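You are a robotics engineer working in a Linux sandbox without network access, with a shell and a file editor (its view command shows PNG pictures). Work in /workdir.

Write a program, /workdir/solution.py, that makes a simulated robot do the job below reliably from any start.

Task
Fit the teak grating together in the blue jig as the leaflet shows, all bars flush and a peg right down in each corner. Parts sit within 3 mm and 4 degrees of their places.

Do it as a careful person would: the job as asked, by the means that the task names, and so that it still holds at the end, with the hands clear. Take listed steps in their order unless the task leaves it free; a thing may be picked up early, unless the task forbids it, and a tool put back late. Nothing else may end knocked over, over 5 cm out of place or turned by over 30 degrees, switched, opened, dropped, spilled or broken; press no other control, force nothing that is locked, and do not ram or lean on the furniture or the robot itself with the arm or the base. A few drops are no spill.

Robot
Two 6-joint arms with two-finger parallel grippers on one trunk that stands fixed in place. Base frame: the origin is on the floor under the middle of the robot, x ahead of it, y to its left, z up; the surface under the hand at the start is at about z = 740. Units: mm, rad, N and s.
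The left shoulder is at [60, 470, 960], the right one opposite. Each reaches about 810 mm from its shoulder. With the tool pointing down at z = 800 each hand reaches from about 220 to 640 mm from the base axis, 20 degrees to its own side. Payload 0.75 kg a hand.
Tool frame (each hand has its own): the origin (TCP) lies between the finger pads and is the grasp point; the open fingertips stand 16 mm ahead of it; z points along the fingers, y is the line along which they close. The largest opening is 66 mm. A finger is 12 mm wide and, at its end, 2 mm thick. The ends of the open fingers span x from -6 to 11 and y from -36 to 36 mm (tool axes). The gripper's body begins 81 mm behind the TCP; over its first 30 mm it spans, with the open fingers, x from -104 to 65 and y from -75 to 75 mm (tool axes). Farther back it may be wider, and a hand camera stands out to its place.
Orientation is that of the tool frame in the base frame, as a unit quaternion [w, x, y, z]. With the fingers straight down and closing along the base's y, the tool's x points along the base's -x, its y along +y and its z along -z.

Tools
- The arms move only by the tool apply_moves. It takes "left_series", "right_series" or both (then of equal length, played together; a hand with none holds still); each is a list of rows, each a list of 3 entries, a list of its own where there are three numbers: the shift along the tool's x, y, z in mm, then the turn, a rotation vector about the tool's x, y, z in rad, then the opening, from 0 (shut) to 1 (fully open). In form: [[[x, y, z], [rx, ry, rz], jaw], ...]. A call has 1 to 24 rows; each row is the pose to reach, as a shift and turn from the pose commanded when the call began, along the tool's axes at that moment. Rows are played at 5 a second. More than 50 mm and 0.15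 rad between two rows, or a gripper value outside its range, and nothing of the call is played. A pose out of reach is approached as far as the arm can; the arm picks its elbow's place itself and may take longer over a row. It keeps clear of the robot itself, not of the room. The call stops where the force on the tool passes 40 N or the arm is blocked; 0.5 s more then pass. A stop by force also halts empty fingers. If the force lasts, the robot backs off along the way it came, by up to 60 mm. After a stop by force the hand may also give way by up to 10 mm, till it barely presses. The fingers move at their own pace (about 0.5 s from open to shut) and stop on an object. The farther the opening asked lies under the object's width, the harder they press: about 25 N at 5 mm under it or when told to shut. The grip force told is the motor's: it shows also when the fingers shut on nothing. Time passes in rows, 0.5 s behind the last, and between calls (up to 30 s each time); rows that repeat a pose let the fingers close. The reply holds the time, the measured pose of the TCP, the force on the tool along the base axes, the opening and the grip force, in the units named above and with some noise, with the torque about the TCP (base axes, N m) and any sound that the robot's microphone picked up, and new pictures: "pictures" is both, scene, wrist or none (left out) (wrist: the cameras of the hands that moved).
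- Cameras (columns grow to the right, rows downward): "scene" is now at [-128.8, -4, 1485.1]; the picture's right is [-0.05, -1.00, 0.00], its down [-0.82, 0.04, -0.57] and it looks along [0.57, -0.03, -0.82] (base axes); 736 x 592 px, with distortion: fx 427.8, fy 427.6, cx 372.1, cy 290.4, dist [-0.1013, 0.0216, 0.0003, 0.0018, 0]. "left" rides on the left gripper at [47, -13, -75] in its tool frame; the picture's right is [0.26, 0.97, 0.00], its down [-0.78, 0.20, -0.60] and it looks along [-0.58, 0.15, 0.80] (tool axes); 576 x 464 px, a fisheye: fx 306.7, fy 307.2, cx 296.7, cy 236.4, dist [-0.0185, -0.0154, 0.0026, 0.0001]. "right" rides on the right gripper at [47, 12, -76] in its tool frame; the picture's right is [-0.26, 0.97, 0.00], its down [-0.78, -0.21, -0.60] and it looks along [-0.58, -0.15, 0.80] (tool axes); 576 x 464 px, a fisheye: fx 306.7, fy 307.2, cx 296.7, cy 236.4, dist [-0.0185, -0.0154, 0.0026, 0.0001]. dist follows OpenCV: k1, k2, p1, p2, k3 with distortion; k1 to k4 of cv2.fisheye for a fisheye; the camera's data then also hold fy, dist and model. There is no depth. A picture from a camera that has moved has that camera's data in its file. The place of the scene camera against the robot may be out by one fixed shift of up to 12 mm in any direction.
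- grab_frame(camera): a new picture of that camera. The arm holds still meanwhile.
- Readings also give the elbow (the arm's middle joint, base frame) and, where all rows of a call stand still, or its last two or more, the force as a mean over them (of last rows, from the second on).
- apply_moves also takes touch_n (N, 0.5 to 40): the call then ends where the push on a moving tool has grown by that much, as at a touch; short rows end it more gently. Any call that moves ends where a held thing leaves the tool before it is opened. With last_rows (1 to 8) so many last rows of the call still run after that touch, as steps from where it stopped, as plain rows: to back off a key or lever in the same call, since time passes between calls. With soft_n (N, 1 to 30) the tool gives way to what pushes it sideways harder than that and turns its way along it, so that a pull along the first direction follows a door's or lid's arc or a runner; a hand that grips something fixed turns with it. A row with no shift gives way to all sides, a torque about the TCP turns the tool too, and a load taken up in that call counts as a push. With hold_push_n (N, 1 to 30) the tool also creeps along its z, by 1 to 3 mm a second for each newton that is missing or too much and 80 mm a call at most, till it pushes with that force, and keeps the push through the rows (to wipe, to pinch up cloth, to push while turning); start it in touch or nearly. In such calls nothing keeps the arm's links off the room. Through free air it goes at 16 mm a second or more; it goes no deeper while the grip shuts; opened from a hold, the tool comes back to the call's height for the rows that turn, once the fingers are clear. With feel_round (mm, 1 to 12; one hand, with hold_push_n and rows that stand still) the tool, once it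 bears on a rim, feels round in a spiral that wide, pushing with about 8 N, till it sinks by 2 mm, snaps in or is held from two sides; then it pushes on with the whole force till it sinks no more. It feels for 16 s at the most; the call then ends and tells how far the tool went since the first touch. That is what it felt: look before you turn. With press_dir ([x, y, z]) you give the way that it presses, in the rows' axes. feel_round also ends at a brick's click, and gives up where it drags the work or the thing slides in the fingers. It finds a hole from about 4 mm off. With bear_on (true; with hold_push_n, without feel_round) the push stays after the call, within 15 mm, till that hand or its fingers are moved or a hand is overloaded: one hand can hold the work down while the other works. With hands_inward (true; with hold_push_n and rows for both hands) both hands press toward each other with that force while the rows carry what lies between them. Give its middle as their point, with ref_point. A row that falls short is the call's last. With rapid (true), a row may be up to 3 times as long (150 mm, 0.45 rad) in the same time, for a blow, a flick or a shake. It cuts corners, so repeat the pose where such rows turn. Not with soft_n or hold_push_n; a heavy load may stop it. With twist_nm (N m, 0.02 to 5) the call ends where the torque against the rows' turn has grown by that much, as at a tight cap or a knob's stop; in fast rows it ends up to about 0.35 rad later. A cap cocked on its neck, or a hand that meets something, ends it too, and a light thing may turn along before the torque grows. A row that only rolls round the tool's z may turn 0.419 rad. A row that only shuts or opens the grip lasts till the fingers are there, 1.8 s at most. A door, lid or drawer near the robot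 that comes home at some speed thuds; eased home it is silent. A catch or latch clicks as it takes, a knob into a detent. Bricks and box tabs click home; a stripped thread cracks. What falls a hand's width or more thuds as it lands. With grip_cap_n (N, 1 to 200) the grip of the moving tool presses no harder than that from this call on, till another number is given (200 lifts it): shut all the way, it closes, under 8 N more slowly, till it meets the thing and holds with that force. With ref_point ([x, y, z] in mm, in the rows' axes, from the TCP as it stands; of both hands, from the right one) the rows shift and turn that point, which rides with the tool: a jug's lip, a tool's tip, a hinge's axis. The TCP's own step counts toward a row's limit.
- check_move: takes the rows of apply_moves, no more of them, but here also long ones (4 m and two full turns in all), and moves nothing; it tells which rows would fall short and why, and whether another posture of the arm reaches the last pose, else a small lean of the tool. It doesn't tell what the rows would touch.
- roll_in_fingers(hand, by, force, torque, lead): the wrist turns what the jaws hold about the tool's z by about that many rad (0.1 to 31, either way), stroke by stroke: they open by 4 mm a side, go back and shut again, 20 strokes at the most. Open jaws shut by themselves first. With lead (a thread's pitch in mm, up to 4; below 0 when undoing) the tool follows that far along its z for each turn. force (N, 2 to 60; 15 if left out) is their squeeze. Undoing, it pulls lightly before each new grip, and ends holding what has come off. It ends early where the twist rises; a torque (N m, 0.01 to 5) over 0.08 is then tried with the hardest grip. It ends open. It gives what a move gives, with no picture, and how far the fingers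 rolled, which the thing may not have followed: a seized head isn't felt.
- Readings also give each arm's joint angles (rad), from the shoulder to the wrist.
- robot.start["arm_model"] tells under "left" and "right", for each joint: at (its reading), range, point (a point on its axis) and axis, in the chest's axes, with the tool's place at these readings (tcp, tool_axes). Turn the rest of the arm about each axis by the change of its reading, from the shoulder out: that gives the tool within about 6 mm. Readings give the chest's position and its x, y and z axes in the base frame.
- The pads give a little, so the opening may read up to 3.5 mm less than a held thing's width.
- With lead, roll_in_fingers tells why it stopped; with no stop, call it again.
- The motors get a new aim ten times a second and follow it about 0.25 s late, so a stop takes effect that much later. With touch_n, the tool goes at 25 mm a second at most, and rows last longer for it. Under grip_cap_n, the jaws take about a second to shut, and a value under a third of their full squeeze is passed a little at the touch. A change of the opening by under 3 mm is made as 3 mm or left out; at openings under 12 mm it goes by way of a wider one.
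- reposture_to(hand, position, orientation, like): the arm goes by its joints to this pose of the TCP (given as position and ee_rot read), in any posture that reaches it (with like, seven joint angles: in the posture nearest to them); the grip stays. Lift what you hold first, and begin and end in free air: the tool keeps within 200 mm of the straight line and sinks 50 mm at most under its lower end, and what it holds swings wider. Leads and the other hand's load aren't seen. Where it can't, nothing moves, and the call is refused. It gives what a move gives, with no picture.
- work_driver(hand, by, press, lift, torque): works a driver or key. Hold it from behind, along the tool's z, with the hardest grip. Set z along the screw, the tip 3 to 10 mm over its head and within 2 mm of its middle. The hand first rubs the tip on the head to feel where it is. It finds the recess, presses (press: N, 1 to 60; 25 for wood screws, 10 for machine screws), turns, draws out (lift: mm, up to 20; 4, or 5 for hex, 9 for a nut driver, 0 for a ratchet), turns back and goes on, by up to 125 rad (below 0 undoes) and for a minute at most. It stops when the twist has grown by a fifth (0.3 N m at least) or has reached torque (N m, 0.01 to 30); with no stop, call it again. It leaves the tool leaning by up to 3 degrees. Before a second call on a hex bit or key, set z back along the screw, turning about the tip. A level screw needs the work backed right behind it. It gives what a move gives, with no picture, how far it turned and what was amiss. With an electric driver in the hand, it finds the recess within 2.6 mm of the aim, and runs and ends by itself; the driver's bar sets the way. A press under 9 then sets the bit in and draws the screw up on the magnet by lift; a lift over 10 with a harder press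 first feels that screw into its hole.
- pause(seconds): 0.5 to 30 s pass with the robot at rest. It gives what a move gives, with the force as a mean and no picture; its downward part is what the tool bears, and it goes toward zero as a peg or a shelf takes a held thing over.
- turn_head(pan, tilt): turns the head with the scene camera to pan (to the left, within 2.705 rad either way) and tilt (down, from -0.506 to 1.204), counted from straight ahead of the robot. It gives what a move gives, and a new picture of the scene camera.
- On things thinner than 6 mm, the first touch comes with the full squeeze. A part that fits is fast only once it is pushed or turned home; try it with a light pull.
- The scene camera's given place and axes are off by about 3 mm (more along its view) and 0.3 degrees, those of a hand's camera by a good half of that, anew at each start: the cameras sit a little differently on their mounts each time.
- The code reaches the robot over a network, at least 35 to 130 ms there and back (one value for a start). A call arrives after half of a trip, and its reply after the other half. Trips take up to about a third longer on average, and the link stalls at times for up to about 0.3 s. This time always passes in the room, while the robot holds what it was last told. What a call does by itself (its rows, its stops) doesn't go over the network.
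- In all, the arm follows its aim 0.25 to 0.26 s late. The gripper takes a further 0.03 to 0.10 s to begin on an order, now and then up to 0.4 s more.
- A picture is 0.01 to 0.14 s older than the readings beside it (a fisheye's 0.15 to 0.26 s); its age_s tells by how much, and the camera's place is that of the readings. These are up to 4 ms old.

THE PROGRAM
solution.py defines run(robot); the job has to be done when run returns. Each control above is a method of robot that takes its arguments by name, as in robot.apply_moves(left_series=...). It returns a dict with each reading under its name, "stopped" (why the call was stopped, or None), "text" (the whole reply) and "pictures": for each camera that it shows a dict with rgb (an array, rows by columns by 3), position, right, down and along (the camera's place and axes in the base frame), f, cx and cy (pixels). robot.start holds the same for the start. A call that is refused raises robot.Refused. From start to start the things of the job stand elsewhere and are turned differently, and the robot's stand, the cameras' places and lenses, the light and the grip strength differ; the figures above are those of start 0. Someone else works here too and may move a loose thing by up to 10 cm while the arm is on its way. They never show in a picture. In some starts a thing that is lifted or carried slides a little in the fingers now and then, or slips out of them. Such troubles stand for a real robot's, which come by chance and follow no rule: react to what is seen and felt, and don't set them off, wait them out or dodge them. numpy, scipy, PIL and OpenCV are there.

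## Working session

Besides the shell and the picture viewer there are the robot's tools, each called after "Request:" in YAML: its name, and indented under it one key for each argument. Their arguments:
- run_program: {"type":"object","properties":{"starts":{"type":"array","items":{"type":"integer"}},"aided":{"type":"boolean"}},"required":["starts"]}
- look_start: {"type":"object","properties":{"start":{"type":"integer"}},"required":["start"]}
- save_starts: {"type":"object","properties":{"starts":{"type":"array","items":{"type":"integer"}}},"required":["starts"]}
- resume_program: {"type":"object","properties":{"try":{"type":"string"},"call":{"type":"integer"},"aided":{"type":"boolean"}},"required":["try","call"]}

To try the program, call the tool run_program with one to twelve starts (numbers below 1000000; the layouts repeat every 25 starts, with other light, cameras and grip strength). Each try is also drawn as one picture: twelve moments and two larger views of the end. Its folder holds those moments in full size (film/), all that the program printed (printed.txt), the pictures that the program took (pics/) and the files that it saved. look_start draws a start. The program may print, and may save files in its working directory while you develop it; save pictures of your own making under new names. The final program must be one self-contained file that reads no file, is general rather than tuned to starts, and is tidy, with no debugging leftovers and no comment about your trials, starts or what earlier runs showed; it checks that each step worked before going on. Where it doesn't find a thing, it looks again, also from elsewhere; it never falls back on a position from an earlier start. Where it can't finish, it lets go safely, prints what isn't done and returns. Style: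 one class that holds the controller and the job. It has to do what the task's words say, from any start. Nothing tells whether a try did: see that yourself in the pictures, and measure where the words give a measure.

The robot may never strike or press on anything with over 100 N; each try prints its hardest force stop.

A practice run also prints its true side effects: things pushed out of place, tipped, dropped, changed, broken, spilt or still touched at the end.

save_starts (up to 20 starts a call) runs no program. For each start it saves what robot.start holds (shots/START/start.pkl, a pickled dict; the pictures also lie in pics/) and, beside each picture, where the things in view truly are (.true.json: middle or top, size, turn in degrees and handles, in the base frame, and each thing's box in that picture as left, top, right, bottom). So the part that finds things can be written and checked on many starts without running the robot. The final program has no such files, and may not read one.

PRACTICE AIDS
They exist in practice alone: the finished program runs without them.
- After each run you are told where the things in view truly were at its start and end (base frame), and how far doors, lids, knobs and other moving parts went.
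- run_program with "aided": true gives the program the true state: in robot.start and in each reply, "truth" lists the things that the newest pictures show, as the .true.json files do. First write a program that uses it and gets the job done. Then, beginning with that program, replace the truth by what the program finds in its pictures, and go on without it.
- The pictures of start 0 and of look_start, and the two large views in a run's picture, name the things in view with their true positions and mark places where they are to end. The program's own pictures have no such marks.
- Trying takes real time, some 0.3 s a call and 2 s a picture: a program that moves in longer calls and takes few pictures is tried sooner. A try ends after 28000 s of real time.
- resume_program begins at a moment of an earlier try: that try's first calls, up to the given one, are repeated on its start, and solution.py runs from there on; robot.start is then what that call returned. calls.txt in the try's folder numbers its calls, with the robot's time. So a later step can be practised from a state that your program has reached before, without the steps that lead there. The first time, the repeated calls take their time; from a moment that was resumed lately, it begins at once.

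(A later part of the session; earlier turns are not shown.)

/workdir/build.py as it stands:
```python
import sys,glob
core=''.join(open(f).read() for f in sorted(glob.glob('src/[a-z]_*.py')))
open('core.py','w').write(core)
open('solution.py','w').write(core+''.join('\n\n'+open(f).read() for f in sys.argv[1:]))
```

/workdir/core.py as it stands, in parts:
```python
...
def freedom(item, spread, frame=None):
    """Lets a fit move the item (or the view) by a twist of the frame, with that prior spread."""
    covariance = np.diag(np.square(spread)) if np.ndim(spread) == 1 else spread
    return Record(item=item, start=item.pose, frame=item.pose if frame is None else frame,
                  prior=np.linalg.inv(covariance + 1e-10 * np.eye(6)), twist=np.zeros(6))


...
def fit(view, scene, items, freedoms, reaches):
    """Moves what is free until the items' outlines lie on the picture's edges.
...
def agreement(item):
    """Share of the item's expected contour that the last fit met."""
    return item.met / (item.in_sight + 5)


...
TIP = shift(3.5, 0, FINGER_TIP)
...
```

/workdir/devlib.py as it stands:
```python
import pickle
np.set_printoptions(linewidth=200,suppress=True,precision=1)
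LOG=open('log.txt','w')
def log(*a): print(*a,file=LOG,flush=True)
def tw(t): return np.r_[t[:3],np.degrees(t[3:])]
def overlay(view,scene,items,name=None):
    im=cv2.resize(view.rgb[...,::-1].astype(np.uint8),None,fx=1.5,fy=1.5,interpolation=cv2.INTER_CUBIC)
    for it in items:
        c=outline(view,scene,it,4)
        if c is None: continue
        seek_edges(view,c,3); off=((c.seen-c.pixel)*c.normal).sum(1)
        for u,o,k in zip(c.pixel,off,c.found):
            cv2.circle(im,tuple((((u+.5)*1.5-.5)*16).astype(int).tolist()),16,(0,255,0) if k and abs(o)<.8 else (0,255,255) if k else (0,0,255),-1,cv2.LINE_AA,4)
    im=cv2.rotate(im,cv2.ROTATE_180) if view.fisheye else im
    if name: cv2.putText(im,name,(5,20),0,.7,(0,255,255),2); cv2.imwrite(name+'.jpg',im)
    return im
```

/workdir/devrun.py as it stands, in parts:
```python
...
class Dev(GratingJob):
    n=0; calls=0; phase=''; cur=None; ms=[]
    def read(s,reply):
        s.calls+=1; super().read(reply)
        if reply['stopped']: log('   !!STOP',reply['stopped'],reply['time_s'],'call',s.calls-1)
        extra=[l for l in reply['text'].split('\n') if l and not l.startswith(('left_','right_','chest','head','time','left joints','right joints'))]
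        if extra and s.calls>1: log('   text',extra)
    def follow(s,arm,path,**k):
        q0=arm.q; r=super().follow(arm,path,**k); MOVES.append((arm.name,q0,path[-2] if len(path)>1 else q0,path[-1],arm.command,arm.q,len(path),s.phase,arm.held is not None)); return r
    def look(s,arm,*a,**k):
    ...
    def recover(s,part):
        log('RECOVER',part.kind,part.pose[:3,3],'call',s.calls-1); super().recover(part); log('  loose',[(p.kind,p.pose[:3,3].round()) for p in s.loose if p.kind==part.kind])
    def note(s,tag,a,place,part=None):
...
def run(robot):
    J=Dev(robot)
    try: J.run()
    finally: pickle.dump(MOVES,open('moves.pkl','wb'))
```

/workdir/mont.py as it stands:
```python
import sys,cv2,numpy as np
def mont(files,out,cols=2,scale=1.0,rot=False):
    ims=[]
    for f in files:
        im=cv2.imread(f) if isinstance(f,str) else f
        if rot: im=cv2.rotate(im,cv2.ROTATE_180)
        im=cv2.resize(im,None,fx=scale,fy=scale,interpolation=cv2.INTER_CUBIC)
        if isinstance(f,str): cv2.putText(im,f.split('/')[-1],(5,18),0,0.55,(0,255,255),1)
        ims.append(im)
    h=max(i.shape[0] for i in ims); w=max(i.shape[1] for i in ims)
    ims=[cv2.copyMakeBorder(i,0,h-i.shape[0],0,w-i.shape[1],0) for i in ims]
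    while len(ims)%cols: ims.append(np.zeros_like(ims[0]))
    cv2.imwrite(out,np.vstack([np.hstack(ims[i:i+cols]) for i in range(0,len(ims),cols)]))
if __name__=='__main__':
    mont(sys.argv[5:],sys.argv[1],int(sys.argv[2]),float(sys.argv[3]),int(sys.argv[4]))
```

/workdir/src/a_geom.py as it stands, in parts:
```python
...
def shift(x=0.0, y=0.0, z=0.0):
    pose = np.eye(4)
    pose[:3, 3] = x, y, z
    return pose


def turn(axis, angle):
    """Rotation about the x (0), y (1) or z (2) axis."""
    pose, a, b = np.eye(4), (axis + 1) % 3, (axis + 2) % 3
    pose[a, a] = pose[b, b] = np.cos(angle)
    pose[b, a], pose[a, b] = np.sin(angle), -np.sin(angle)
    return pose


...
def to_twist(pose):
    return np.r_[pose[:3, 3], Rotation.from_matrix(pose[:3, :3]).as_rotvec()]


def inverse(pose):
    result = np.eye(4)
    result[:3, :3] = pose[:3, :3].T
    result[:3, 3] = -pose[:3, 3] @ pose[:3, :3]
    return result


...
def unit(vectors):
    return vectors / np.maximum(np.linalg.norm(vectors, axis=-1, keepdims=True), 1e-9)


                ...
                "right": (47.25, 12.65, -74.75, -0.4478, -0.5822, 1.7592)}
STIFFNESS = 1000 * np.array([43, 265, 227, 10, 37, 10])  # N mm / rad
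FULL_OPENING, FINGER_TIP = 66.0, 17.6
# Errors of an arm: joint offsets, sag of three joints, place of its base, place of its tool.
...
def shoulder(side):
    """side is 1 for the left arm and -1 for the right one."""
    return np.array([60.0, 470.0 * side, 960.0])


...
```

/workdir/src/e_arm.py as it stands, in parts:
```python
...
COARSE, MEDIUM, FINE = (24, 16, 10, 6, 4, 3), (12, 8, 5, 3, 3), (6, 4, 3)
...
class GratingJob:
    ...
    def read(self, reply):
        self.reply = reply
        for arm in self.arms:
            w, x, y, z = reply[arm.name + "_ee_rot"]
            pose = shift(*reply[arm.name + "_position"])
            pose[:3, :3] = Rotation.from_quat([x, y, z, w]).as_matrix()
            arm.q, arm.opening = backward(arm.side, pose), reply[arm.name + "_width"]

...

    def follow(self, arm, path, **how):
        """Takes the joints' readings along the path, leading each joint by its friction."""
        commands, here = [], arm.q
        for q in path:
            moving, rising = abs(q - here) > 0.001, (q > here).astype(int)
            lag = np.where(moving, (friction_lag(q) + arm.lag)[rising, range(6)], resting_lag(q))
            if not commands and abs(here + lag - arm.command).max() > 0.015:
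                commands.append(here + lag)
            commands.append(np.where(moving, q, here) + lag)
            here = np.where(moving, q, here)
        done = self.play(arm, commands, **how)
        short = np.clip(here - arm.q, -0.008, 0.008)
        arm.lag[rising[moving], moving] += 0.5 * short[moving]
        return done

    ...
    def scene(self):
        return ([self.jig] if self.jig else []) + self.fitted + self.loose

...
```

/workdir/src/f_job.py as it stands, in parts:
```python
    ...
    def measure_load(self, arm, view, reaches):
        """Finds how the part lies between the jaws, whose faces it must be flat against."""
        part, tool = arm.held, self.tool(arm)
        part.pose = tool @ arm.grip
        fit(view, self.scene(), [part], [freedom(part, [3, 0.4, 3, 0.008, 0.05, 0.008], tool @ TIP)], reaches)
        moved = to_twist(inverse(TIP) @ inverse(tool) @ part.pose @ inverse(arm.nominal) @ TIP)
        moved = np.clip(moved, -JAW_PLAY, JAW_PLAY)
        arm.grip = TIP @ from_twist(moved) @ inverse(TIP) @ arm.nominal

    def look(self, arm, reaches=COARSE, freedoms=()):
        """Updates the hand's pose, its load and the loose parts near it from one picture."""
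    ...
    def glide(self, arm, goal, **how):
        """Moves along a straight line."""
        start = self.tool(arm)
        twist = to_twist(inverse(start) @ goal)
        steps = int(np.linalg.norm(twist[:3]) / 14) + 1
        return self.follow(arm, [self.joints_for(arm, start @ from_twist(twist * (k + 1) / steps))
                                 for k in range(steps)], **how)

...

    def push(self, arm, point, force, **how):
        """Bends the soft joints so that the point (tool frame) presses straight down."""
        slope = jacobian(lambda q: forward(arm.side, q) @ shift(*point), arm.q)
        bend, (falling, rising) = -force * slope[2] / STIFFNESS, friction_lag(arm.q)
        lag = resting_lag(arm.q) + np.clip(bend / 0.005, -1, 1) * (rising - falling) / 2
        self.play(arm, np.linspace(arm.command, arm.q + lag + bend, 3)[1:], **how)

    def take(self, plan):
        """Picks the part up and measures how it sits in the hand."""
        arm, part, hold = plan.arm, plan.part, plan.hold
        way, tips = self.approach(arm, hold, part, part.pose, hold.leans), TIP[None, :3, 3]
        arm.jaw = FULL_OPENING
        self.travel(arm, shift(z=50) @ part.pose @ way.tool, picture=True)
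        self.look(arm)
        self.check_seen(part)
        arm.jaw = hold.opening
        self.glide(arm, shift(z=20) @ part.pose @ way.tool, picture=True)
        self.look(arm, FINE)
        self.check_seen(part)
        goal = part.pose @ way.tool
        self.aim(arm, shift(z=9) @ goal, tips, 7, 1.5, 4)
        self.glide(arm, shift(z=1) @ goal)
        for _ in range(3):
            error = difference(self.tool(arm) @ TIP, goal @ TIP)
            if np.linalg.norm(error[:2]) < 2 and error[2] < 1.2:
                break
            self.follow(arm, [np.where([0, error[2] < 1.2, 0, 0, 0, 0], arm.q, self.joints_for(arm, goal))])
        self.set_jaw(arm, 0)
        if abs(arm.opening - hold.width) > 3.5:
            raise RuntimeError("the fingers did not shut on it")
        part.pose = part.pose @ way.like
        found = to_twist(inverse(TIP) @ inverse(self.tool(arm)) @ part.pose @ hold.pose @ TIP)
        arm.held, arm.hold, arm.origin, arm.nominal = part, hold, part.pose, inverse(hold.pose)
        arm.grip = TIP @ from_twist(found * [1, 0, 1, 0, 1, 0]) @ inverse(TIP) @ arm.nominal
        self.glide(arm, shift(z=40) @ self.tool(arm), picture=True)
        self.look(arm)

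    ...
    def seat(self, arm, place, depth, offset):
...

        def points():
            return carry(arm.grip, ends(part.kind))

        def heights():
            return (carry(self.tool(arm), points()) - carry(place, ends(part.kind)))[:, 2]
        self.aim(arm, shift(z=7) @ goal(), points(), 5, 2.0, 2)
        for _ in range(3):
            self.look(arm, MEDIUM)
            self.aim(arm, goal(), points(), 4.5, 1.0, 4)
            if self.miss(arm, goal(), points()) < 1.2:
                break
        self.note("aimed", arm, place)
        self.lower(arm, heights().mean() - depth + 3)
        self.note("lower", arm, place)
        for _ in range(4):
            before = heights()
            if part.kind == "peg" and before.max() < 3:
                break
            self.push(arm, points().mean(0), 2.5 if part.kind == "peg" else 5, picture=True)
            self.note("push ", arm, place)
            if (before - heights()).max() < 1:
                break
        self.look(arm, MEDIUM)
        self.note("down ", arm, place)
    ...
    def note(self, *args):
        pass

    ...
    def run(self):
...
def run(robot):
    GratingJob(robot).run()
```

```bash
cd /workdir && head -70 runs/016_start0/log.txt | cut -c1-170; grep -m6 -A1 STOP runs/016_start8/log.txt | cut -c1-300
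```

```text
TAKE long frame rail [544.8 465.8 750. ] left STAGE cost 8.9 at [-99.8   0.    0.5] pitch 0.05 w 30.0 lean 0.0 call 18 t64
      l001 t70 cam [-1.6  0.8 -0.8  0.1  0.2 -0. ] jig 504/509 part 404/448  
      l002 t72 cam [ 0.1  0.2  0.4  0.1 -0.  -0. ] jig 504/509 part 444/463  
      aim 1.5 [6.3 1.8 0.9 0.9] h 10.3
      l003 t78 cam [-0.2 -0.  -0.5 -0.   0.1 -0. ] jig 504/509 part 436/444 [ 0.5  0.  -0.2  0.1 -0.4  0.3] 
  took opening 29.4 [ 1.3  0.   0.5  0.1 -0.   0.3]
      l004 t83 cam [ 1.2  0.4  0.1 -0.2 -0.2  0.2] jig 569/594 part 423/436 [-0.1 -0.  -0.1 -0.1  0.1 -0. ] 
      aim 2.0 [2.2 2.8] h 4.3
      l005 t86 cam [-0.8 -0.5 -0.4  0.1  0.1 -0.2] jig 548/572 part 428/438 [ 0.1 -0.  -0.  -0.1 -0.  -0. ] 
      aim 1.0 [1.2 1.4 1.5] h 6.2
      l006 t91 cam [ 0.2  0.2 -0.1  0.  -0.1 -0. ] jig 572/596 part 416/430 [-0.  -0.  -0.   0.1  0.   0. ] 
      aim 1.0 [1.4 1.1 0.9 0.9] h 4.4
    aimed [1.8 0.9 4.1 1.6 0.6 4.7] F [12.  3. -6.]
    lower [-0.   1.1 -0.2 -0.   1.1 -1.6] F [-9. -1.  2.]
    push  [-1.3  2.7 -0.2 -2.8  1.  -8.1] F [13. -2. 10.]
    push  [ -3.7   4.4   0.6  -6.2   2.  -14.2] F [20. -1. 13.]
    push  [ -5.9   6.1   1.9  -9.6   2.8 -19.5] F [-6. -2.  9.]
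    push  [ -6.9   6.7   2.5 -11.2   3.4 -23.6] F [22.  0. 11.]
      l007 t101 cam [-0.2 -0.9  0.5 -0.1  0.1 -0. ] jig 626/658 part 430/435 [-0.3 -0.1 -0.2  0.4 -5.6 -0.9] 
    down  [-6.4  5.5 -0.1 -8.2  3.2  0. ] F [22.  0. 11.]
      l008 t106 cam [0.2 0.8 0.1 0.2 0.1 0.1] jig 694/712 part 237/333  
    left  [-1.4  0.2  0.2 -3.2 -2.2  0.3] F [-1.  0. -5.]
TAKE long frame rail [466.4 -57.7 770. ] right final cost 4.2 at [-47.3   0.    0.5] pitch 0.75 w 30.0 lean -0.0 call 45 t112
      l009 t119 cam [-0.4 -1.2  0.3 -0.1 -0.1 -0.1] jig 354/358 part 279/338  
      l010 t121 cam [ 0.2 -0.6  0.3  0.1 -0.1  0.1] jig 207/214 part 344/380  
      aim 1.5 [1.2 1.2] h 6.4
      l011 t127 cam [ 0.1  0.5 -0.2  0.1 -0.   0. ] jig 208/209 part 245/311 [ 0.5 -0.  -1.  -0.2 -0.4 -0.1] 
  took opening 29.4 [-0.4 -0.  -0.1 -0.2 -0.3 -0.1]
      l012 t130 cam [ 0.1  0.4  0.4  0.   0.1 -0. ] jig 61/71 part 236/289 [ 0.   0.   0.  -0.1  0.1  0. ] 
      aim 2.0 [1.6] h 1.8
      l013 t133 cam [ 0.  -0.  -0.5 -0.1  0.  -0.1] jig 36/47 part 232/282 [ 0.  -0.1  0.   0.   0.1  0.1] 
      aim 1.0 [3.2 0.4 0.4] h 4.6
    aimed [ 1.7 -0.5 12.1  1.1 -0.  13.1] F [-16.   3.   3.]
    lower [ 0.7 -1.4  7.4  0.2 -1.   6.7] F [-8.  3.  5.]
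    push  [ 1.  -3.4  8.4 -6.   1.5 -2.6] F [14.  1. 11.]
    push  [ -0.6  -5.2   9.1  -9.3   0.2 -11.1] F [ 6.  3. 12.]
    push  [ -1.2  -7.1   9.9 -12.2  -1.  -18.6] F [20. -2. 10.]
    push  [ -1.7  -7.2  11.6 -14.4  -1.2 -25.3] F [15.  1. 10.]
      l014 t140 cam [ 2.1  0.8  1.4 -0.1 -0.2 -0.1] jig 55/155 part 41/359 [ 1.2  0.   1.3  0.  -1.6  0.1] 
    down  [  0.2  -8.3   9.1 -11.7  -1.7 -21. ] F [15.  1. 10.]
      aim 2.0 [2.9 2. ] h 3.6
      l015 t145 cam [-0.9 -0.4 -0.5 -0.   0.1  0.1] jig 39/46 part 28/301 [-0.5  0.3 -0.3  0.4  1.4  0.4] 
      aim 1.0 [2.2 0.9 0.9] h 2.0
    aimed [ 0.6 -0.7  9.4  0.4 -0.5 10.6] F [20. -6. -6.]
    lower [-0.9  0.7  4.4 -1.7  1.3  4. ] F [ 2. -1.  2.]
    push  [-2.  -1.5  2.9 -5.2  0.7 -8.3] F [18.  0.  8.]
    push  [ -1.4  -2.7   5.1  -7.5   1.  -15.1] F [21. -1.  9.]
    push  [ -1.4  -3.5   7.1  -8.6  -0.1 -21.5] F [18. -1. 10.]
    push  [ -1.   -4.1   9.2 -10.3  -0.5 -27.6] F [21. -2. 10.]
      l016 t153 cam [ 0.9  0.2  0.1  0.  -0.1 -0.2] jig 45/153 part 43/309 [ 0.6 -0.2  0.4  0.1  0.9  0.2] 
    down  [ -0.6  -4.2   9.8  -8.1  -2.5 -30.7] F [21. -2. 10.]
      aim 2.0 [5.  1.4 1.4] h 5.3
      l017 t157 cam [-1.1 -0.  -0.1 -0.1  0.3  0.2] jig 57/59 part 81/286 [-2.   0.4 -0.8 -0.  -0.5 -0.1] 
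      aim 1.0 [2.4 3.7 1.2] h 3.0
      l018 t162 cam [ 0.1 -0.1 -0.3 -0.  -0.  -0. ] jig 22/33 part 87/265 [-2.  -0.1 -1.6 -0.  -1.8  0. ] 
      aim 1.0 [2.2 0.3 0.3] h 2.8
    aimed [ 2.2 -0.4 10.8  1.9 -0.1 10.8] F [-18.   5.   2.]
    lower [ 0.6 -0.3  5.1  0.3 -0.1  3.1] F [1. 0. 3.]
    push  [ -2.   -3.2   3.9  -5.7  -0.9 -10. ] F [23. -1.  7.]
    push  [ -2.1  -3.8   5.8  -7.7  -0.9 -17.2] F [ 2.  5. 10.]
    push  [ -2.3  -5.1   6.7 -10.3  -1.6 -25. ] F [ 7.  3. 10.]
    push  [ -2.5  -5.2   8.9 -11.9  -2.  -30.2] F [14.  1. 10.]
      l019 t169 cam [ 1.2  0.3  0.9  0.1 -0.2 -0.2] jig 52/193 part 36/306 [ 0.7 -0.2  0.5  0.   0.6  0.1] 
    down  [ -1.6  -5.9   9.7 -10.   -3.7 -31.6] F [14.  1. 10.]
      aim 2.0 [1.2 1.2] h 5.8
      l020 t171 cam [-0.1 -0.4 -1.3 -0.1 -0.  -0.1] jig 27/45 part 47/313 [ 2.1  0.3 -1.4  0.   0.2 -0.1] 
      aim 1.0 [1.7 1.7 0.5] h 3.0
    aimed [-0.9  0.2 10.5 -0.5 -0.1 11.6] F [-2.  1. -6.]
    lower [-3.3  0.1  2.1 -3.6  0.4  0.9] F [-17.   5.   3.]
    push  [ -5.2  -6.1  -0.3  -8.7  -3.9 -13.8] F [10. -1.  9.]
   !!STOP stopped in row 3 (left hand): the force on the tool passed its limit at 40 N (the readings are from after the stop); the commanded pose is now the measured one 1622.7 call 1079
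   text ['stops so far: 1, the hardest at 40 N', 'stopped in row 3 (left hand): the force on the tool passed its limit at 40 N (the readings are from after the stop); the commanded pose is now the measured one']
--
   !!STOP stopped in row 3 (left hand): the force on the tool passed its limit at 40 N (the readings are from after the stop); the commanded pose is now the measured one 1639.9 call 1093
   text ['stops so far: 2, the hardest at 40 N', 'stopped in row 3 (left hand): the force on the tool passed its limit at 40 N (the readings are from after the stop); the commanded pose is now the measured one']
--
   !!STOP stopped in row 4 (left hand): the force on the tool passed its limit at 40 N (the readings are from after the stop); the commanded pose is now the measured one 1653.2 call 1103
   text ['stops so far: 3, the hardest at 40 N', 'stopped in row 4 (left hand): the force on the tool passed its limit at 40 N (the readings are from after the stop); the commanded pose is now the measured one']
--
   !!STOP stopped in row 4 (left hand): the force on the tool passed its limit at 40 N (the readings are from after the stop); the commanded pose is now the measured one 1655.8 call 1105
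   text ['stops so far: 4, the hardest at 40 N', 'stopped in row 4 (left hand): the force on the tool passed its limit at 40 N (the readings are from after the stop); the commanded pose is now the measured one']
--
   !!STOP stopped in row 4 (left hand): the force on the tool passed its limit at 40 N (the readings are from after the stop); the commanded pose is now the measured one 1658.1 call 1107
   text ['stops so far: 5, the hardest at 40 N', 'stopped in row 4 (left hand): the force on the tool passed its limit at 40 N (the readings are from after the stop); the commanded pose is now the measured one']
--
   !!STOP stopped in row 4 (left hand): the force on the tool passed its limit at 46 N (the readings are from after the stop); the commanded pose is now the measured one 1660.4 call 1109
   text ['stops so far: 6, the hardest at 46 N', 'stopped in row 4 (left hand): the force on the tool passed its limit at 46 N (the readings are from after the stop); the commanded pose is now the measured one']
```

```bash
cd /workdir
python - <<'E'
p='src/f_job.py'; s=open(p).read()
a=s.index('    def push('); b=s.index('    def take(')
s=s[:a]+'''    def push(self, arm, depth, **how):
        """Presses down; the soft arm turns a command slanted toward its shoulder into an upright force."""
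        tool = self.tool(arm)
        inward = unit((shoulder(arm.side) - tool[:3, 3]) * [1, 1, 0])
        self.glide(arm, shift(*depth * (0.4 * inward - [0, 0, 1])) @ tool, learn=False, **how)

'''+s[b:]
a=s.index('        for _ in range(4):\n            before = heights()'); b=s.index('        self.look(arm, MEDIUM)\n        self.note("down "')
s=s[:a]+'''        if depth and heights().max() > depth - 3:
            self.push(arm, 5 if part.kind == "peg" else 8, picture=True)
            self.note("push ", arm, place)
        if depth and heights().mean() < depth - 2:
            sideways = (self.tool(arm) @ arm.grip - place)[:2, 3] / 2
            self.glide(arm, shift(*sideways, 0 if part.kind == "peg" else -5) @ place @ inverse(arm.grip),
                       learn=False, picture=True)
            self.note("glide", arm, place)
'''+s[b:]
a=s.index('        part, tool = arm.held, self.tool(arm)\n        part.pose = tool @ arm.grip'); b=s.index('        moved = to_twist(inverse(TIP) @ inverse(tool)')
s=s[:a]+'''        part, tool, results = arm.held, self.tool(arm), []
        for slide, pivot in [(0, 0)] + list(product((0, -9, 9), (0, -0.07, 0.07, -0.15, 0.15, -0.3, 0.3))):
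            part.pose = tool @ TIP @ shift(x=slide) @ turn(1, pivot) @ inverse(TIP) @ arm.grip
            free = freedom(part, [3, 0.4, 3, 0.008, 0.05, 0.008], tool @ TIP)
            fit(view, self.scene(), [part], [free], COARSE if results else reaches)
            results.append((agreement(part) - 0.1 * bool(results), part.pose, part.met, part.in_sight))
            if results[-1][0] > 0.65:
                break
        _, part.pose, part.met, part.in_sight = max(results, key=lambda result: result[0])
'''+s[b:]
open(p,'w').write(s)
p='src/e_arm.py'; s=open(p).read()
s=s.replace("def follow(self, arm, path, **how):","def follow(self, arm, path, learn=True, **how):")
s=s.replace("+= 0.5 * short[moving]","+= 0.4 * learn * short[moving]")
open(p,'w').write(s)
p='src/a_geom.py'; s=open(p).read()
s=s.replace("STIFFNESS = 1000 * np.array([43, 265, 227, 10, 37, 10])  # N mm / rad\n","")
open(p,'w').write(s)
p='devrun.py'; s=open(p).read()
s=s.replace("        if reply['stopped']: log(","        s.stops+=bool(reply['stopped'])\n        if s.stops>5: raise SystemExit\n        if reply['stopped']: log(")
s=s.replace("n=0; calls=0;","n=0; stops=0; troubles=0; calls=0;")
s=s.replace("        log('RECOVER',","        s.troubles+=1\n        if s.troubles>4: raise SystemExit\n        log('RECOVER',")
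s=s.replace("    try: J.run()\n","    try: J.run()\n    except SystemExit: print('gave up')\n")
open(p,'w').write(s)
E
python build.py devlib.py devrun.py
```

```text
(no output)
```

Request:
run_program:
  starts: [0]

```text
start 0: the program crashed; ended at 548 s after 290 calls; force stops 0; side effects: grating cross is still touched; picture: runs/017_start0/film.png
truly, at the start (base frame, mm): long frame rail middle [544.0, 458.0, 750.0], turned 178.0 degrees; long bearer middle [620.0, 349.0, 750.0], turned 20.0 degrees; long bearer middle [367.0, 254.0, 750.0], turned 80.0 degrees; long frame rail middle [566.0, 219.0, 750.0], turned 5.0 degrees; short frame rail middle [406.0, -381.0, 750.0], turned -91.0 degrees; cross slat middle [330.0, -278.0, 750.0], turned -89.0 degrees; cross slat middle [462.0, -420.0, 750.0], turned -93.0 degrees; cross slat middle [514.0, -415.0, 750.0], turned -90.0 degrees; cross slat middle [752.0, -430.0, 750.0], turned -46.0 degrees; short frame rail middle [573.0, -386.0, 750.0], turned -85.0 degrees; oak peg middle [348.0, 15.0, 755.0], turned -90.0 degrees; oak peg middle [381.0, -53.0, 755.0], turned -30.0 degrees; oak peg middle [326.0, -124.0, 755.0], turned 51.0 degrees; oak peg middle [486.0, -279.0, 755.0], turned 47.0 degrees
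truly, at the end (base frame, mm): long frame rail middle [596.0, -60.0, 762.0], turned 90.0 degrees; long bearer middle [540.0, -60.0, 762.0], turned -90.0 degrees; long bearer middle [490.0, -60.0, 762.0], turned 90.0 degrees; long frame rail middle [434.0, -60.0, 762.0], turned -90.0 degrees; short frame rail middle [515.0, 71.0, 762.0], turned 0.0 degrees; cross slat middle [515.0, -85.0, 762.0], turned 0.0 degrees; cross slat middle [515.0, 15.0, 762.0], turned 0.0 degrees; cross slat middle [515.0, -35.0, 762.0], turned 180.0 degrees; cross slat middle [748.0, -431.0, 788.0], turned -46.0 degrees; short frame rail middle [515.0, -191.0, 762.0], turned -180.0 degrees; oak peg middle [348.0, 15.0, 755.0], turned -90.0 degrees; oak peg middle [381.0, -53.0, 755.0], turned -30.0 degrees; oak peg middle [326.0, -124.0, 755.0], turned 51.0 degrees; oak peg middle [486.0, -279.0, 755.0], turned 47.0 degrees; glue block middle [940.0, -480.0, 755.0], turned -78.0 degrees; pu glue bottle middle [940.0, -620.0, 820.0], turned -105.0 degrees
cross slat: there is no free way for the arm; looking again
Traceback (most recent call last):
  File "solution.py", line 1311, in install
    if self.bring(plan, place):
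       ~~~~~~~~~~^^^^^^^^^^^^^
  File "solution.py", line 1283, in bring
    self.put(arm, plan.goal, (ENGAGEMENT[part.kind] - fall) * plan.final)
    ~~~~~~~~^^^^^^^^^^^^^^^^^^^^^^^^^^^^^^^^^^^^^^^^^^^^^^^^^^^^^^^^^^^^^
  File "solution.py", line 1251, in put
    self.travel(arm, shift(z=depth + 25) @ goal @ inverse(arm.grip), picture=True)
    ~~~~~~~~~~~^^^^^^^^^^^^^^^^^^^^^^^^^^^^^^^^^^^^^^^^^^^^^^^^^^^^^^^^^^^^^^^^^^^
  File "solution.py", line 889, in travel
    raise RuntimeError("there is no free way for the arm")
RuntimeError: there is no free way for the arm

During handling of the above exception, another exception occurred:

Traceback (most recent call last):
  File "solution.py", line 1392, in run
    try: J.run()
         ~~~~~^^
  File "solution.py", line 1323, in run
    if not self.install(kind, self.jig.pose @ place):
           ~~~~~~~~~~~~^^^^^^^^^^^^^^^^^^^^^^^^^^^^^
  File "solution.py", line 1317, in install
    self.recover(plan.part)
    ~~~~~~~~~~~~^^^^^^^^^^^
  File "solution.py", line 1386, in recover
    log('RECOVER',part.kind,part.pose[:3,3],'call',s.calls-1); super().recover(part); log('  loose',[(p.kind,p.pose[:3,3].round()) for p in s.loose if p.kind==part.kind])
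                                                               ~~~~~~~~~~~~~~~^^^^^^
  File "solution.py", line 1295, in recover
    self.put(arm, arm.origin, 0)
    ~~~~~~~~^^^^^^^^^^^^^^^^^^^^
  File "solution.py", line 1251, in put
    self.travel(arm, shift(z=depth + 25) @ goal @ inverse(arm.grip), picture=True)
    ~~~~~~~~~~~^^^^^^^^^^^^^^^^^^^^^^^^^^^^^^^^^^^^^^^^^^^^^^^^^^^^^^^^^^^^^^^^^^^
  File "solution.py", line 889, in travel
    raise RuntimeError("there is no free way for the arm")
RuntimeError: there is no free way for the arm
```

```bash
cd /workdir && grep -vE "^      " runs/017_start0/log.txt | cut -c1-150; tail -8 runs/017_start0/log.txt | cut -c1-170; python mont.py v/m1.jpg 3 0.6 0 $(ls runs/017_start0/l*.jpg | tail -3)
```

```text
TAKE long frame rail [544.8 465.8 750. ] left STAGE cost 8.8 at [-99.8   0.    0.5] pitch 0.05 w 30.0 lean 0.0 call 18 t64
  took opening 29.4 [ 1.  -0.   0.2  0.1  3.6  0. ]
    aimed [ 2.4  0.   4.1  2.3 -0.1  6. ] F [5. 1. 2.]
    lower [0.8 0.2 0.  0.7 0.  0. ] F [-13.  -2.   4.]
    down  [ 0.3  0.2 -0.8  0.1 -0.1 -0.7] F [-13.  -1.   4.]
    left  [ 0.2  0.1 -0.5 -0.1 -0.4 -0.7] F [ 2.  0. -5.]
TAKE long frame rail [466.4 -57.7 770. ] right final cost 4.1 at [-47.3   0.    0.5] pitch 0.75 w 30.0 lean -0.0 call 34 t100
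  took opening 29.4 [-0.9 -0.1 -0.5  0.3 -0.4  0.9]
    aimed [ 1.4 -0.2 11.8  1.1 -0.  12.1] F [ 2. -1. -2.]
    lower [-1.4  1.2  6.5 -0.8  0.8  4.4] F [-14.   5.   4.]
    push  [-2.1  1.9  1.5  0.   0.3  1.4] F [13. -3.  1.]
    glide [-0.7  2.   0.8  0.8  0.9  1.8] F [-22.   5.   9.]
    down  [0.5 0.7 1.  0.8 0.5 1. ] F [-22.   5.   9.]
    left  [-0.2 -0.1  1.7  0.6 -0.8 -0.1] F [17. -4. -6.]
TAKE long frame rail [569.4 221.4 750. ] left final cost 1.0 at [-49.    0.    0.5] pitch 0.25 w 30.0 lean 0.0 call 54 t136
  took opening 29.4 [-0.6 -0.  -0.7 -0.  -0.1 -0.3]
    aimed [ 2.  -0.1 10.8  1.4 -0.8 12.1] F [2. 1. 2.]
    lower [ 0.3 -0.2  6.1 -0.2 -0.8  5.9] F [-5.  0.  2.]
    push  [-1.2 -0.6 -0.6 -1.4 -1.   1.1] F [22.  2. -1.]
    glide [-0.2 -0.6 -0.5 -0.4 -1.   0.5] F [-18.  -2.   5.]
    down  [ 0.1 -0.5 -0.4 -0.4 -1.2 -0.5] F [-18.  -2.   5.]
    left  [ 0.3 -0.5 -0.2 -0.1 -0.9 -0.8] F [-2. -1. -6.]
TAKE long bearer [622.  355.1 750. ] left final cost 7.4 at [-100.     1.3    4.2] pitch 0.45 w 31.2 lean -0.0 call 71 t164
  took opening 30.4 [-0.2  0.4  0.2 -0.2  3.1  0.2]
    aimed [ 1.2  0.3 11.2  1.1  0.2 13.1] F [11. -1. -0.]
    lower [-0.4  0.   7.6 -0.6 -0.3  8.3] F [4. 1. 3.]
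    push  [-0.2  1.4  6.4 -0.7  0.8  8.3] F [20.  1. -1.]
    down  [-0.9  0.5  5.2 -1.7 -0.4  7.1] F [20.  1. -1.]
    aimed [ 0.4 -0.1 11.9  0.  -0.5 13.8] F [-21.  -1.   2.]
    lower [-0.9 -0.1  5.7 -1.4 -0.6  5.9] F [5. 0. 5.]
    push  [-0.9  0.4  5.2 -2.4 -1.2  8.5] F [21.  0. -1.]
    down  [-1.   0.5  5.2 -2.2 -0.7  8.7] F [21.  0. -1.]
    aimed [ 2.  -0.8 10.9  2.1 -0.7 12.5] F [-13.  -1.  -1.]
    lower [ 0.  -0.7  4.7  0.7  0.1  4.9] F [-17.   1.   3.]
    glide [ 1.8  1.5 -1.   2.6  2.4 -0.2] F [ 7. -0.  8.]
    down  [ 1.7  2.  -1.7  3.6  4.  -0.1] F [ 7. -0.  8.]
    left  [ 0.5  0.1 -0.8 -0.4 -0.8  0.1] F [ 5.  1. -5.]
TAKE long bearer [362.5 258.2 750. ] left final cost 1.9 at [-48.3   0.    0.5] pitch 0.45 w 18.0 lean 0.0 call 108 t223
  took opening 17.3 [-1.1 -0.1  1.1  0.1 -0.2  0.2]
    aimed [0.5 0.3 9.2 0.3 0.1 9.7] F [11.  2. -5.]
    lower [-0.5 -0.3  3.2 -0.9 -0.8  1.9] F [-18.  -3.   2.]
    glide [ 0.6 -0.  -0.7  0.1 -0.6 -0.5] F [ 4.  3. 10.]
    down  [ 0.7 -0.2 -0.5  0.4 -0.6  0.2] F [ 4.  3. 10.]
    left  [-0.2  0.2  1.3 -0.5 -0.1 -0.2] F [19.  2. -4.]
TAKE short frame rail [ 406.3 -382.2  750. ] right STAGE cost 6.4 at [-49.8   0.    0.5] pitch 0.05 w 30.0 lean 0.0 call 133 t268
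  took opening 29.4 [ 0.7  0.   0.3 -0.6  0.  -0.3]
    aimed [ 0.3 -0.8  2.2  0.1 -0.6  3.1] F [-6.  1. -2.]
    lower [ 0.6 -1.   1.1  0.5 -0.9  2.5] F [-10.   1.   5.]
    down  [ 0.4 -0.9  4.4  0.6 -1.4 -0.3] F [-9. -0.  6.]
    aimed [ 3.1  0.1  8.2  3.   0.3 10.3] F [-8.  1. -1.]
    lower [1.3 0.1 0.7 0.9 0.6 1.6] F [-6.  1.  5.]
    down  [ 1.  -0.   3.2  1.1 -0.1  1.8] F [-6.  1.  5.]
    left  [0.4 0.5 6.7 0.4 0.3 0. ] F [-1.  1. -7.]
TAKE short frame rail [435.4 -17.7 782. ] left final cost 1.6 at [-49.8   0.    0.5] pitch 0.05 w 30.0 lean 0.0 call 161 t314
  took opening 29.4 [-0.4 -0.  -0.6  0.2 -0.4 -0.4]
    aimed [-0.  -0.2 12.3 -0.  -0.2 11.8] F [-6.  0. -1.]
    lower [-0.4 -0.   7.6 -0.6  0.2  7.1] F [5. 1. 4.]
    push  [-0.7 -0.4  3.6 -1.4  0.5  3.3] F [17. -1. -3.]
    glide [ 0.5  0.  -0.6  0.4  0.1  0.7] F [-4.  1. 13.]
    down  [-0.2 -0.7 -0.  -0.2 -0.7  0.4] F [-4.  1. 13.]
    left  [ 0.2 -1.   4.8  0.1 -0.8  3.6] F [-2. -0. -5.]
TAKE short frame rail [ 579.3 -384.5  750. ] right final cost 1.9 at [-49.8   0.    0.5] pitch 0.05 w 30.0 lean 0.0 call 183 t353
  took opening 29.4 [-0.7  0.1 -1.2 -0.6 -0.1 -0.3]
    aimed [ 1.1  0.4 13.9  1.1  0.5 15.4] F [-3. -0. -1.]
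    lower [-1.2 -0.5  6.8 -1.2 -0.5  6.4] F [-3. -1.  2.]
    glide [-0.1 -0.5 -0.5 -0.1 -0.5 -0.9] F [-6.  0. 12.]
    down  [-0.6  0.  -0.  -0.5  0.1  0.2] F [-6.  0. 12.]
    left  [-0.2  0.5  1.8 -0.4  0.3 -0. ] F [-1.  0. -5.]
TAKE cross slat [ 464.6 -420.9  750. ] right STAGE cost 7.6 at [-49.8   0.    0.5] pitch 0.05 w 18.0 lean -0.0 call 201 t384
  took opening 17.3 [-0.5 -0.2 -0.8  0.1 -0.1  0.2]
    aimed [ 1.4 -0.4  2.9  1.4 -0.4  3.7] F [ 2. -0.  4.]
    lower [-0.  -0.3 -0.8  0.2 -0.5 -0.8] F [-3.  1.  4.]
    down  [ 0.1 -0.3 -0.6  0.1 -0.3  0.1] F [-2.  1.  6.]
    left  [ 0.2 -0.2  0.5  1.5 -1.7  1.3] F [-1. -1. -6.]
TAKE cross slat [435.4 -57.7 782. ] left final cost 2.7 at [-49.    0.    0.5] pitch 0.25 w 18.0 lean 0.0 call 219 t421
  took opening 17.3 [ 0.6 -0.   0.6  0.  -0.   0.1]
    aimed [ 0.4  0.8 12.2  0.6  0.6 12.9] F [11. -0. -2.]
    lower [-1.4  0.8  9.8 -1.   0.4  9.8] F [-1.  0.  6.]
    push  [-0.9  0.8  9.5 -0.1 -0.1 10.7] F [17. -3.  1.]
    down  [-0.6  0.8 10.1  0.4 -0.2  8.8] F [17. -3.  1.]
    aimed [ 2.  -0.5 15.8  1.9 -0.4 16.7] F [ 1. -0. -1.]
    lower [-1.2  1.3  4.7 -1.3  1.4  3.9] F [-6.  1.  2.]
    glide [-0.5  1.9 -4.8 -0.1  1.4 -4.8] F [3. 1. 5.]
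    down  [ 1.6  2.9 -5.6  1.6  2.6  2.4] F [3. 1. 5.]
    left  [-1.5 -1.   2.  -1.4 -1.1  2.3] F [-2. -0. -6.]
TAKE cross slat [ 518.9 -415.8  750. ] right final cost 1.4 at [-49.    0.    0.5] pitch 0.25 w 18.0 lean 0.0 call 243 t467
  took opening 17.3 [-0.7 -0.2 -0.5 -0.  -0.3 -0.4]
    aimed [ 0.8 -0.6 12.8  0.7 -0.7 13.9] F [3. 0. 3.]
    lower [-0.5 -0.5  8.7 -0.7 -0.6  9.1] F [-10.  -1.   4.]
    push  [ 0.1 -1.   5.   0.5 -0.7  7.1] F [15.  3.  2.]
    glide [ 1.3 -1.3 -1.2  1.6 -1.1 -0.8] F [-16.  -2.   5.]
    down  [ 0.8 -1.1 -0.4  1.1 -0.9 -0.7] F [-16.  -2.   5.]
    left  [ 0.1  0.6  1.4 -0.   0.4 -0.4] F [-2. -0. -4.]
TAKE cross slat [ 331.5 -277.7  750. ] right final cost 1.0 at [-49.8   0.    0.5] pitch 0.05 w 18.0 lean -0.0 call 261 t500
  took opening 17.3 [ 0.8 -0.4 -0.5  0.1 -0.1 -0.7]
    aimed [ 1.7 -0.4 12.3  1.4 -0.8 13. ] F [-5. -1. -1.]
    lower [-0.4  0.1  8.1 -0.7 -0.3  7.6] F [-9.  1.  4.]
    push  [-0.6  0.2  2.9 -0.7  0.   3. ] F [13.  1.  0.]
    glide [ 1.2  0.3 -0.3  1.1  0.1  0.1] F [-16.  -2.  10.]
    down  [ 0.8  0.5 -0.5  0.6  0.2 -0.1] F [-16.  -2.  10.]
    left  [ 0.2  0.3  0.1 -0.   0.1 -0.8] F [-1.  0. -5.]
TAKE cross slat [ 758.9 -427.7  750. ] right final cost 9.2 at [-49.    0.    0.5] pitch 0.25 w 18.0 lean 0.33 call 281 t534
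  took opening 17.3 [-2.1 -0.1 -5.  -0.2 -0.9 -0. ]
RECOVER cross slat [ 750.7 -429.6  790.6] call 289
    left  [ 0.2  0.3  0.1 -0.   0.1 -0.8] F [-1.  0. -5.]
TAKE cross slat [ 758.9 -427.7  750. ] right final cost 9.2 at [-49.    0.    0.5] pitch 0.25 w 18.0 lean 0.33 call 281 t534
      l096 t540 cam [ 0.4  0.4 -0.2  0.   0.   0. ] jig 0/0 part 298/298  
      l097 t541 cam [ 0.7  0.6  2.2  0.  -0.   0. ] jig 0/0 part 353/365  
      aim 1.5 [1.9 0.9 0.9] h 2.2
      l098 t548 cam [-0.  0. -0. -0.  0. -0.] jig 0/0 part 343/362 [-1.3 -0.1 -4.7 -0.2 -0.8 -0. ] 
  took opening 17.3 [-2.1 -0.1 -5.  -0.2 -0.9 -0. ]
RECOVER cross slat [ 750.7 -429.6  790.6] call 289
```

View /workdir/v/m1.jpg

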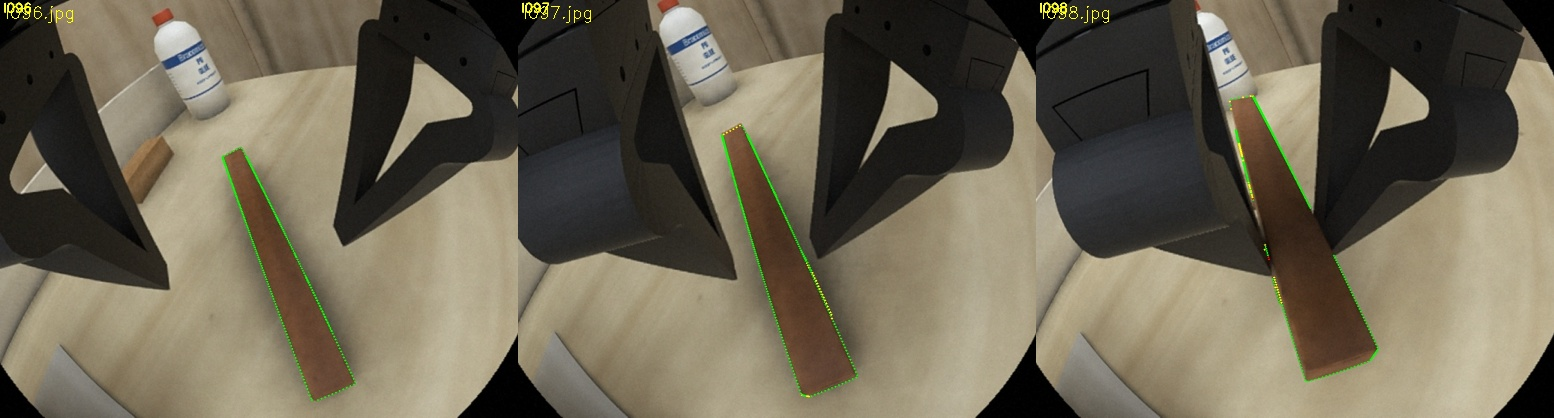

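```bash
cd /workdir && grep -nE -B2 "left  \[0.4 0.5 6.7|left  \[ 0.2 -1.   4.8|down  \[ 1.6  2.9|down  \[ 0.4 -0.9  4.4" runs/017_start0/log.txt | cut -c1-170
```

```text
118-    lower [ 0.6 -1.   1.1  0.5 -0.9  2.5] F [-10.   1.   5.]
119-      l047 t292 cam [-0.1  0.1  0.5 -0.2  0.  -0. ] jig 75/86 part 399/423 [ 0.1  0.  -1.7 -0.1  2.   0.2] 
120:    down  [ 0.4 -0.9  4.4  0.6 -1.4 -0.3] F [-9. -0.  6.]
--
127-    down  [ 1.  -0.   3.2  1.1 -0.1  1.8] F [-6.  1.  5.]
128-      l050 t308 cam [-0.2 -0.1 -0.4  0.   0.   0. ] jig 212/223 part 306/338  
129:    left  [0.4 0.5 6.7 0.4 0.3 0. ] F [-1.  1. -7.]
--
145-    down  [-0.2 -0.7 -0.  -0.2 -0.7  0.4] F [-4.  1. 13.]
146-      l057 t348 cam [-0.1  0.2 -0.6 -0.1 -0.1 -0. ] jig 123/155 part 176/192  
147:    left  [ 0.2 -1.   4.8  0.1 -0.8  3.6] F [-2. -0. -5.]
--
203-    glide [-0.5  1.9 -4.8 -0.1  1.4 -4.8] F [3. 1. 5.]
204-      l080 t455 cam [ 1.8 -0.5  1.2  0.   0.   0.3] jig 112/209 part 19/29 [-0.1 -0.1  0.7  0.  -2.8  0.2] 
205:    down  [ 1.6  2.9 -5.6  1.6  2.6  2.4] F [3. 1. 5.]
```

```bash
cd /workdir && python mont.py v/m1.jpg 2 0.9 0 runs/017_start0/l0{47,50,57,80}.jpg
```

```text
(no output)
```

View /workdir/v/m1.jpg

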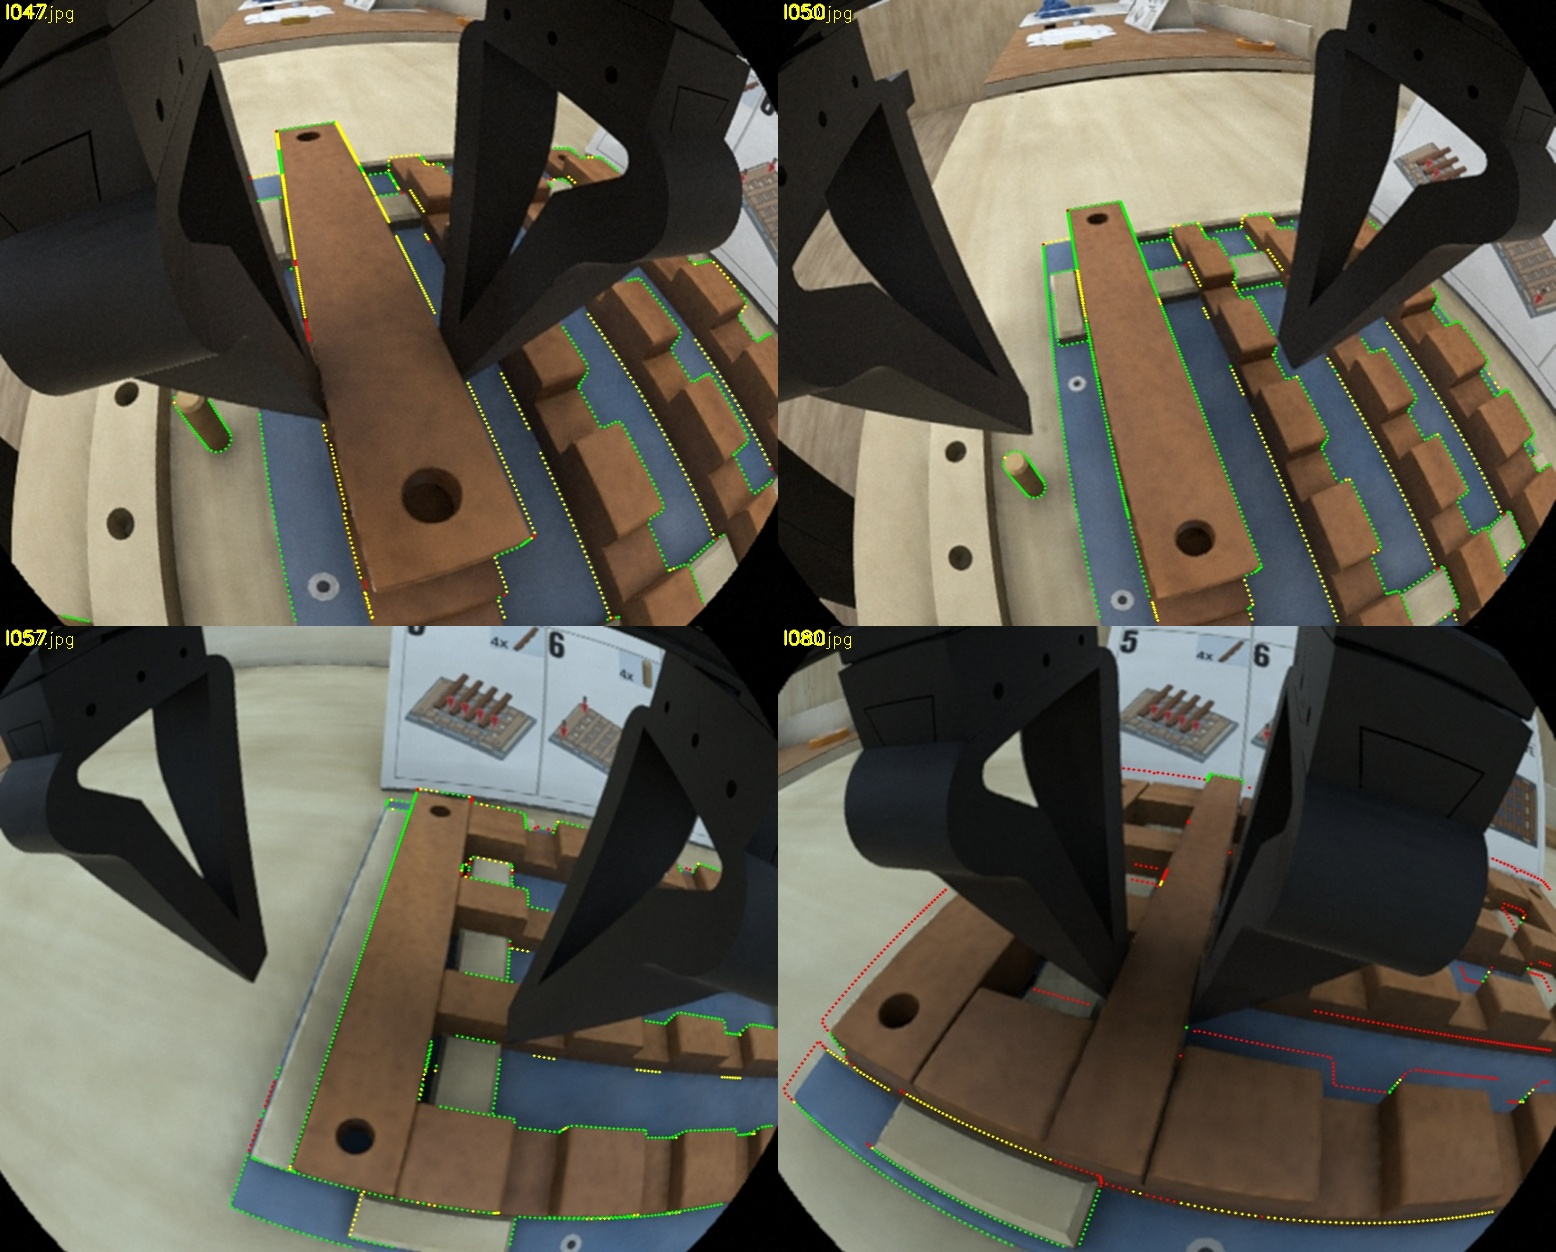

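```bash
cd /workdir && sed -n 180,208p runs/017_start0/log.txt | cut -c1-170; python mont.py v/m1.jpg 3 0.6 0 runs/017_start0/l0{74,75,76,77,78,79}.jpg
```

```text
    left  [ 0.2 -0.2  0.5  1.5 -1.7  1.3] F [-1. -1. -6.]
TAKE cross slat [435.4 -57.7 782. ] left final cost 2.7 at [-49.    0.    0.5] pitch 0.25 w 18.0 lean 0.0 call 219 t421
      l072 t426 cam [ 1.   0.4  0.3 -0.   0.1  0.1] jig 270/283 part 70/83  
      l073 t428 cam [0.1 0.1 0.5 0.  0.1 0. ] jig 176/194 part 117/124  
      aim 1.5 [0.9 0.9] h 8.3
      l074 t433 cam [-0.1 -0.2 -0.1 -0.1  0.1 -0. ] jig 177/195 part 169/169 [ 1.  -0.  -0.3  0.  -0.1  0.1] 
  took opening 17.3 [ 0.6 -0.   0.6  0.  -0.   0.1]
      l075 t439 cam [ 1.   0.2  0.5  0.   0.1 -0. ] jig 128/142 part 141/143 [-1.4  0.2  1.1 -0.1 -0.   0. ] 
      aim 2.0 [1.4 1.4] h 5.3
      l076 t441 cam [ 0.3  0.6  0.8 -0.1  0.1  0.1] jig 136/157 part 119/121 [-0.4 -0.1 -0.3 -0.1  0.2 -0. ] 
      aim 1.0 [2.5 2.6 1.5 1.2] h 3.2
      l077 t446 cam [-0.4 -0.1 -1.  -0.1  0.1 -0.1] jig 168/188 part 89/97 [-0.6 -0.  -0.3 -0.  -0.  -0. ] 
      aim 1.0 [1. 1.] h 2.5
    aimed [ 0.4  0.8 12.2  0.6  0.6 12.9] F [11. -0. -2.]
    lower [-1.4  0.8  9.8 -1.   0.4  9.8] F [-1.  0.  6.]
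    push  [-0.9  0.8  9.5 -0.1 -0.1 10.7] F [17. -3.  1.]
      l078 t448 cam [-0.1 -0.4 -0.1  0.   0.1 -0.1] jig 184/203 part 74/86 [-0.4  0.2 -0.  -0.   0.7  0. ] 
    down  [-0.6  0.8 10.1  0.4 -0.2  8.8] F [17. -3.  1.]
      aim 2.0 [1.7 1.7] h 8.7
      l079 t451 cam [-1.3  0.9 -4.8  0.2  0.2 -0.2] jig 155/165 part 101/122 [-0.1 -0.   1.1 -0.1 -0.1 -0. ] 
      aim 1.0 [1. 1.] h 6.3
    aimed [ 2.  -0.5 15.8  1.9 -0.4 16.7] F [ 1. -0. -1.]
    lower [-1.2  1.3  4.7 -1.3  1.4  3.9] F [-6.  1.  2.]
    glide [-0.5  1.9 -4.8 -0.1  1.4 -4.8] F [3. 1. 5.]
      l080 t455 cam [ 1.8 -0.5  1.2  0.   0.   0.3] jig 112/209 part 19/29 [-0.1 -0.1  0.7  0.  -2.8  0.2] 
    down  [ 1.6  2.9 -5.6  1.6  2.6  2.4] F [3. 1. 5.]
      l081 t461 cam [-0.2 -1.1  3.4  0.  -0.2  0.1] jig 153/158 part 60/91  
    left  [-1.5 -1.   2.  -1.4 -1.1  2.3] F [-2. -0. -6.]
TAKE cross slat [ 518.9 -415.8  750. ] right final cost 1.4 at [-49.    0.    0.5] pitch 0.25 w 18.0 lean 0.0 call 243 t467
```

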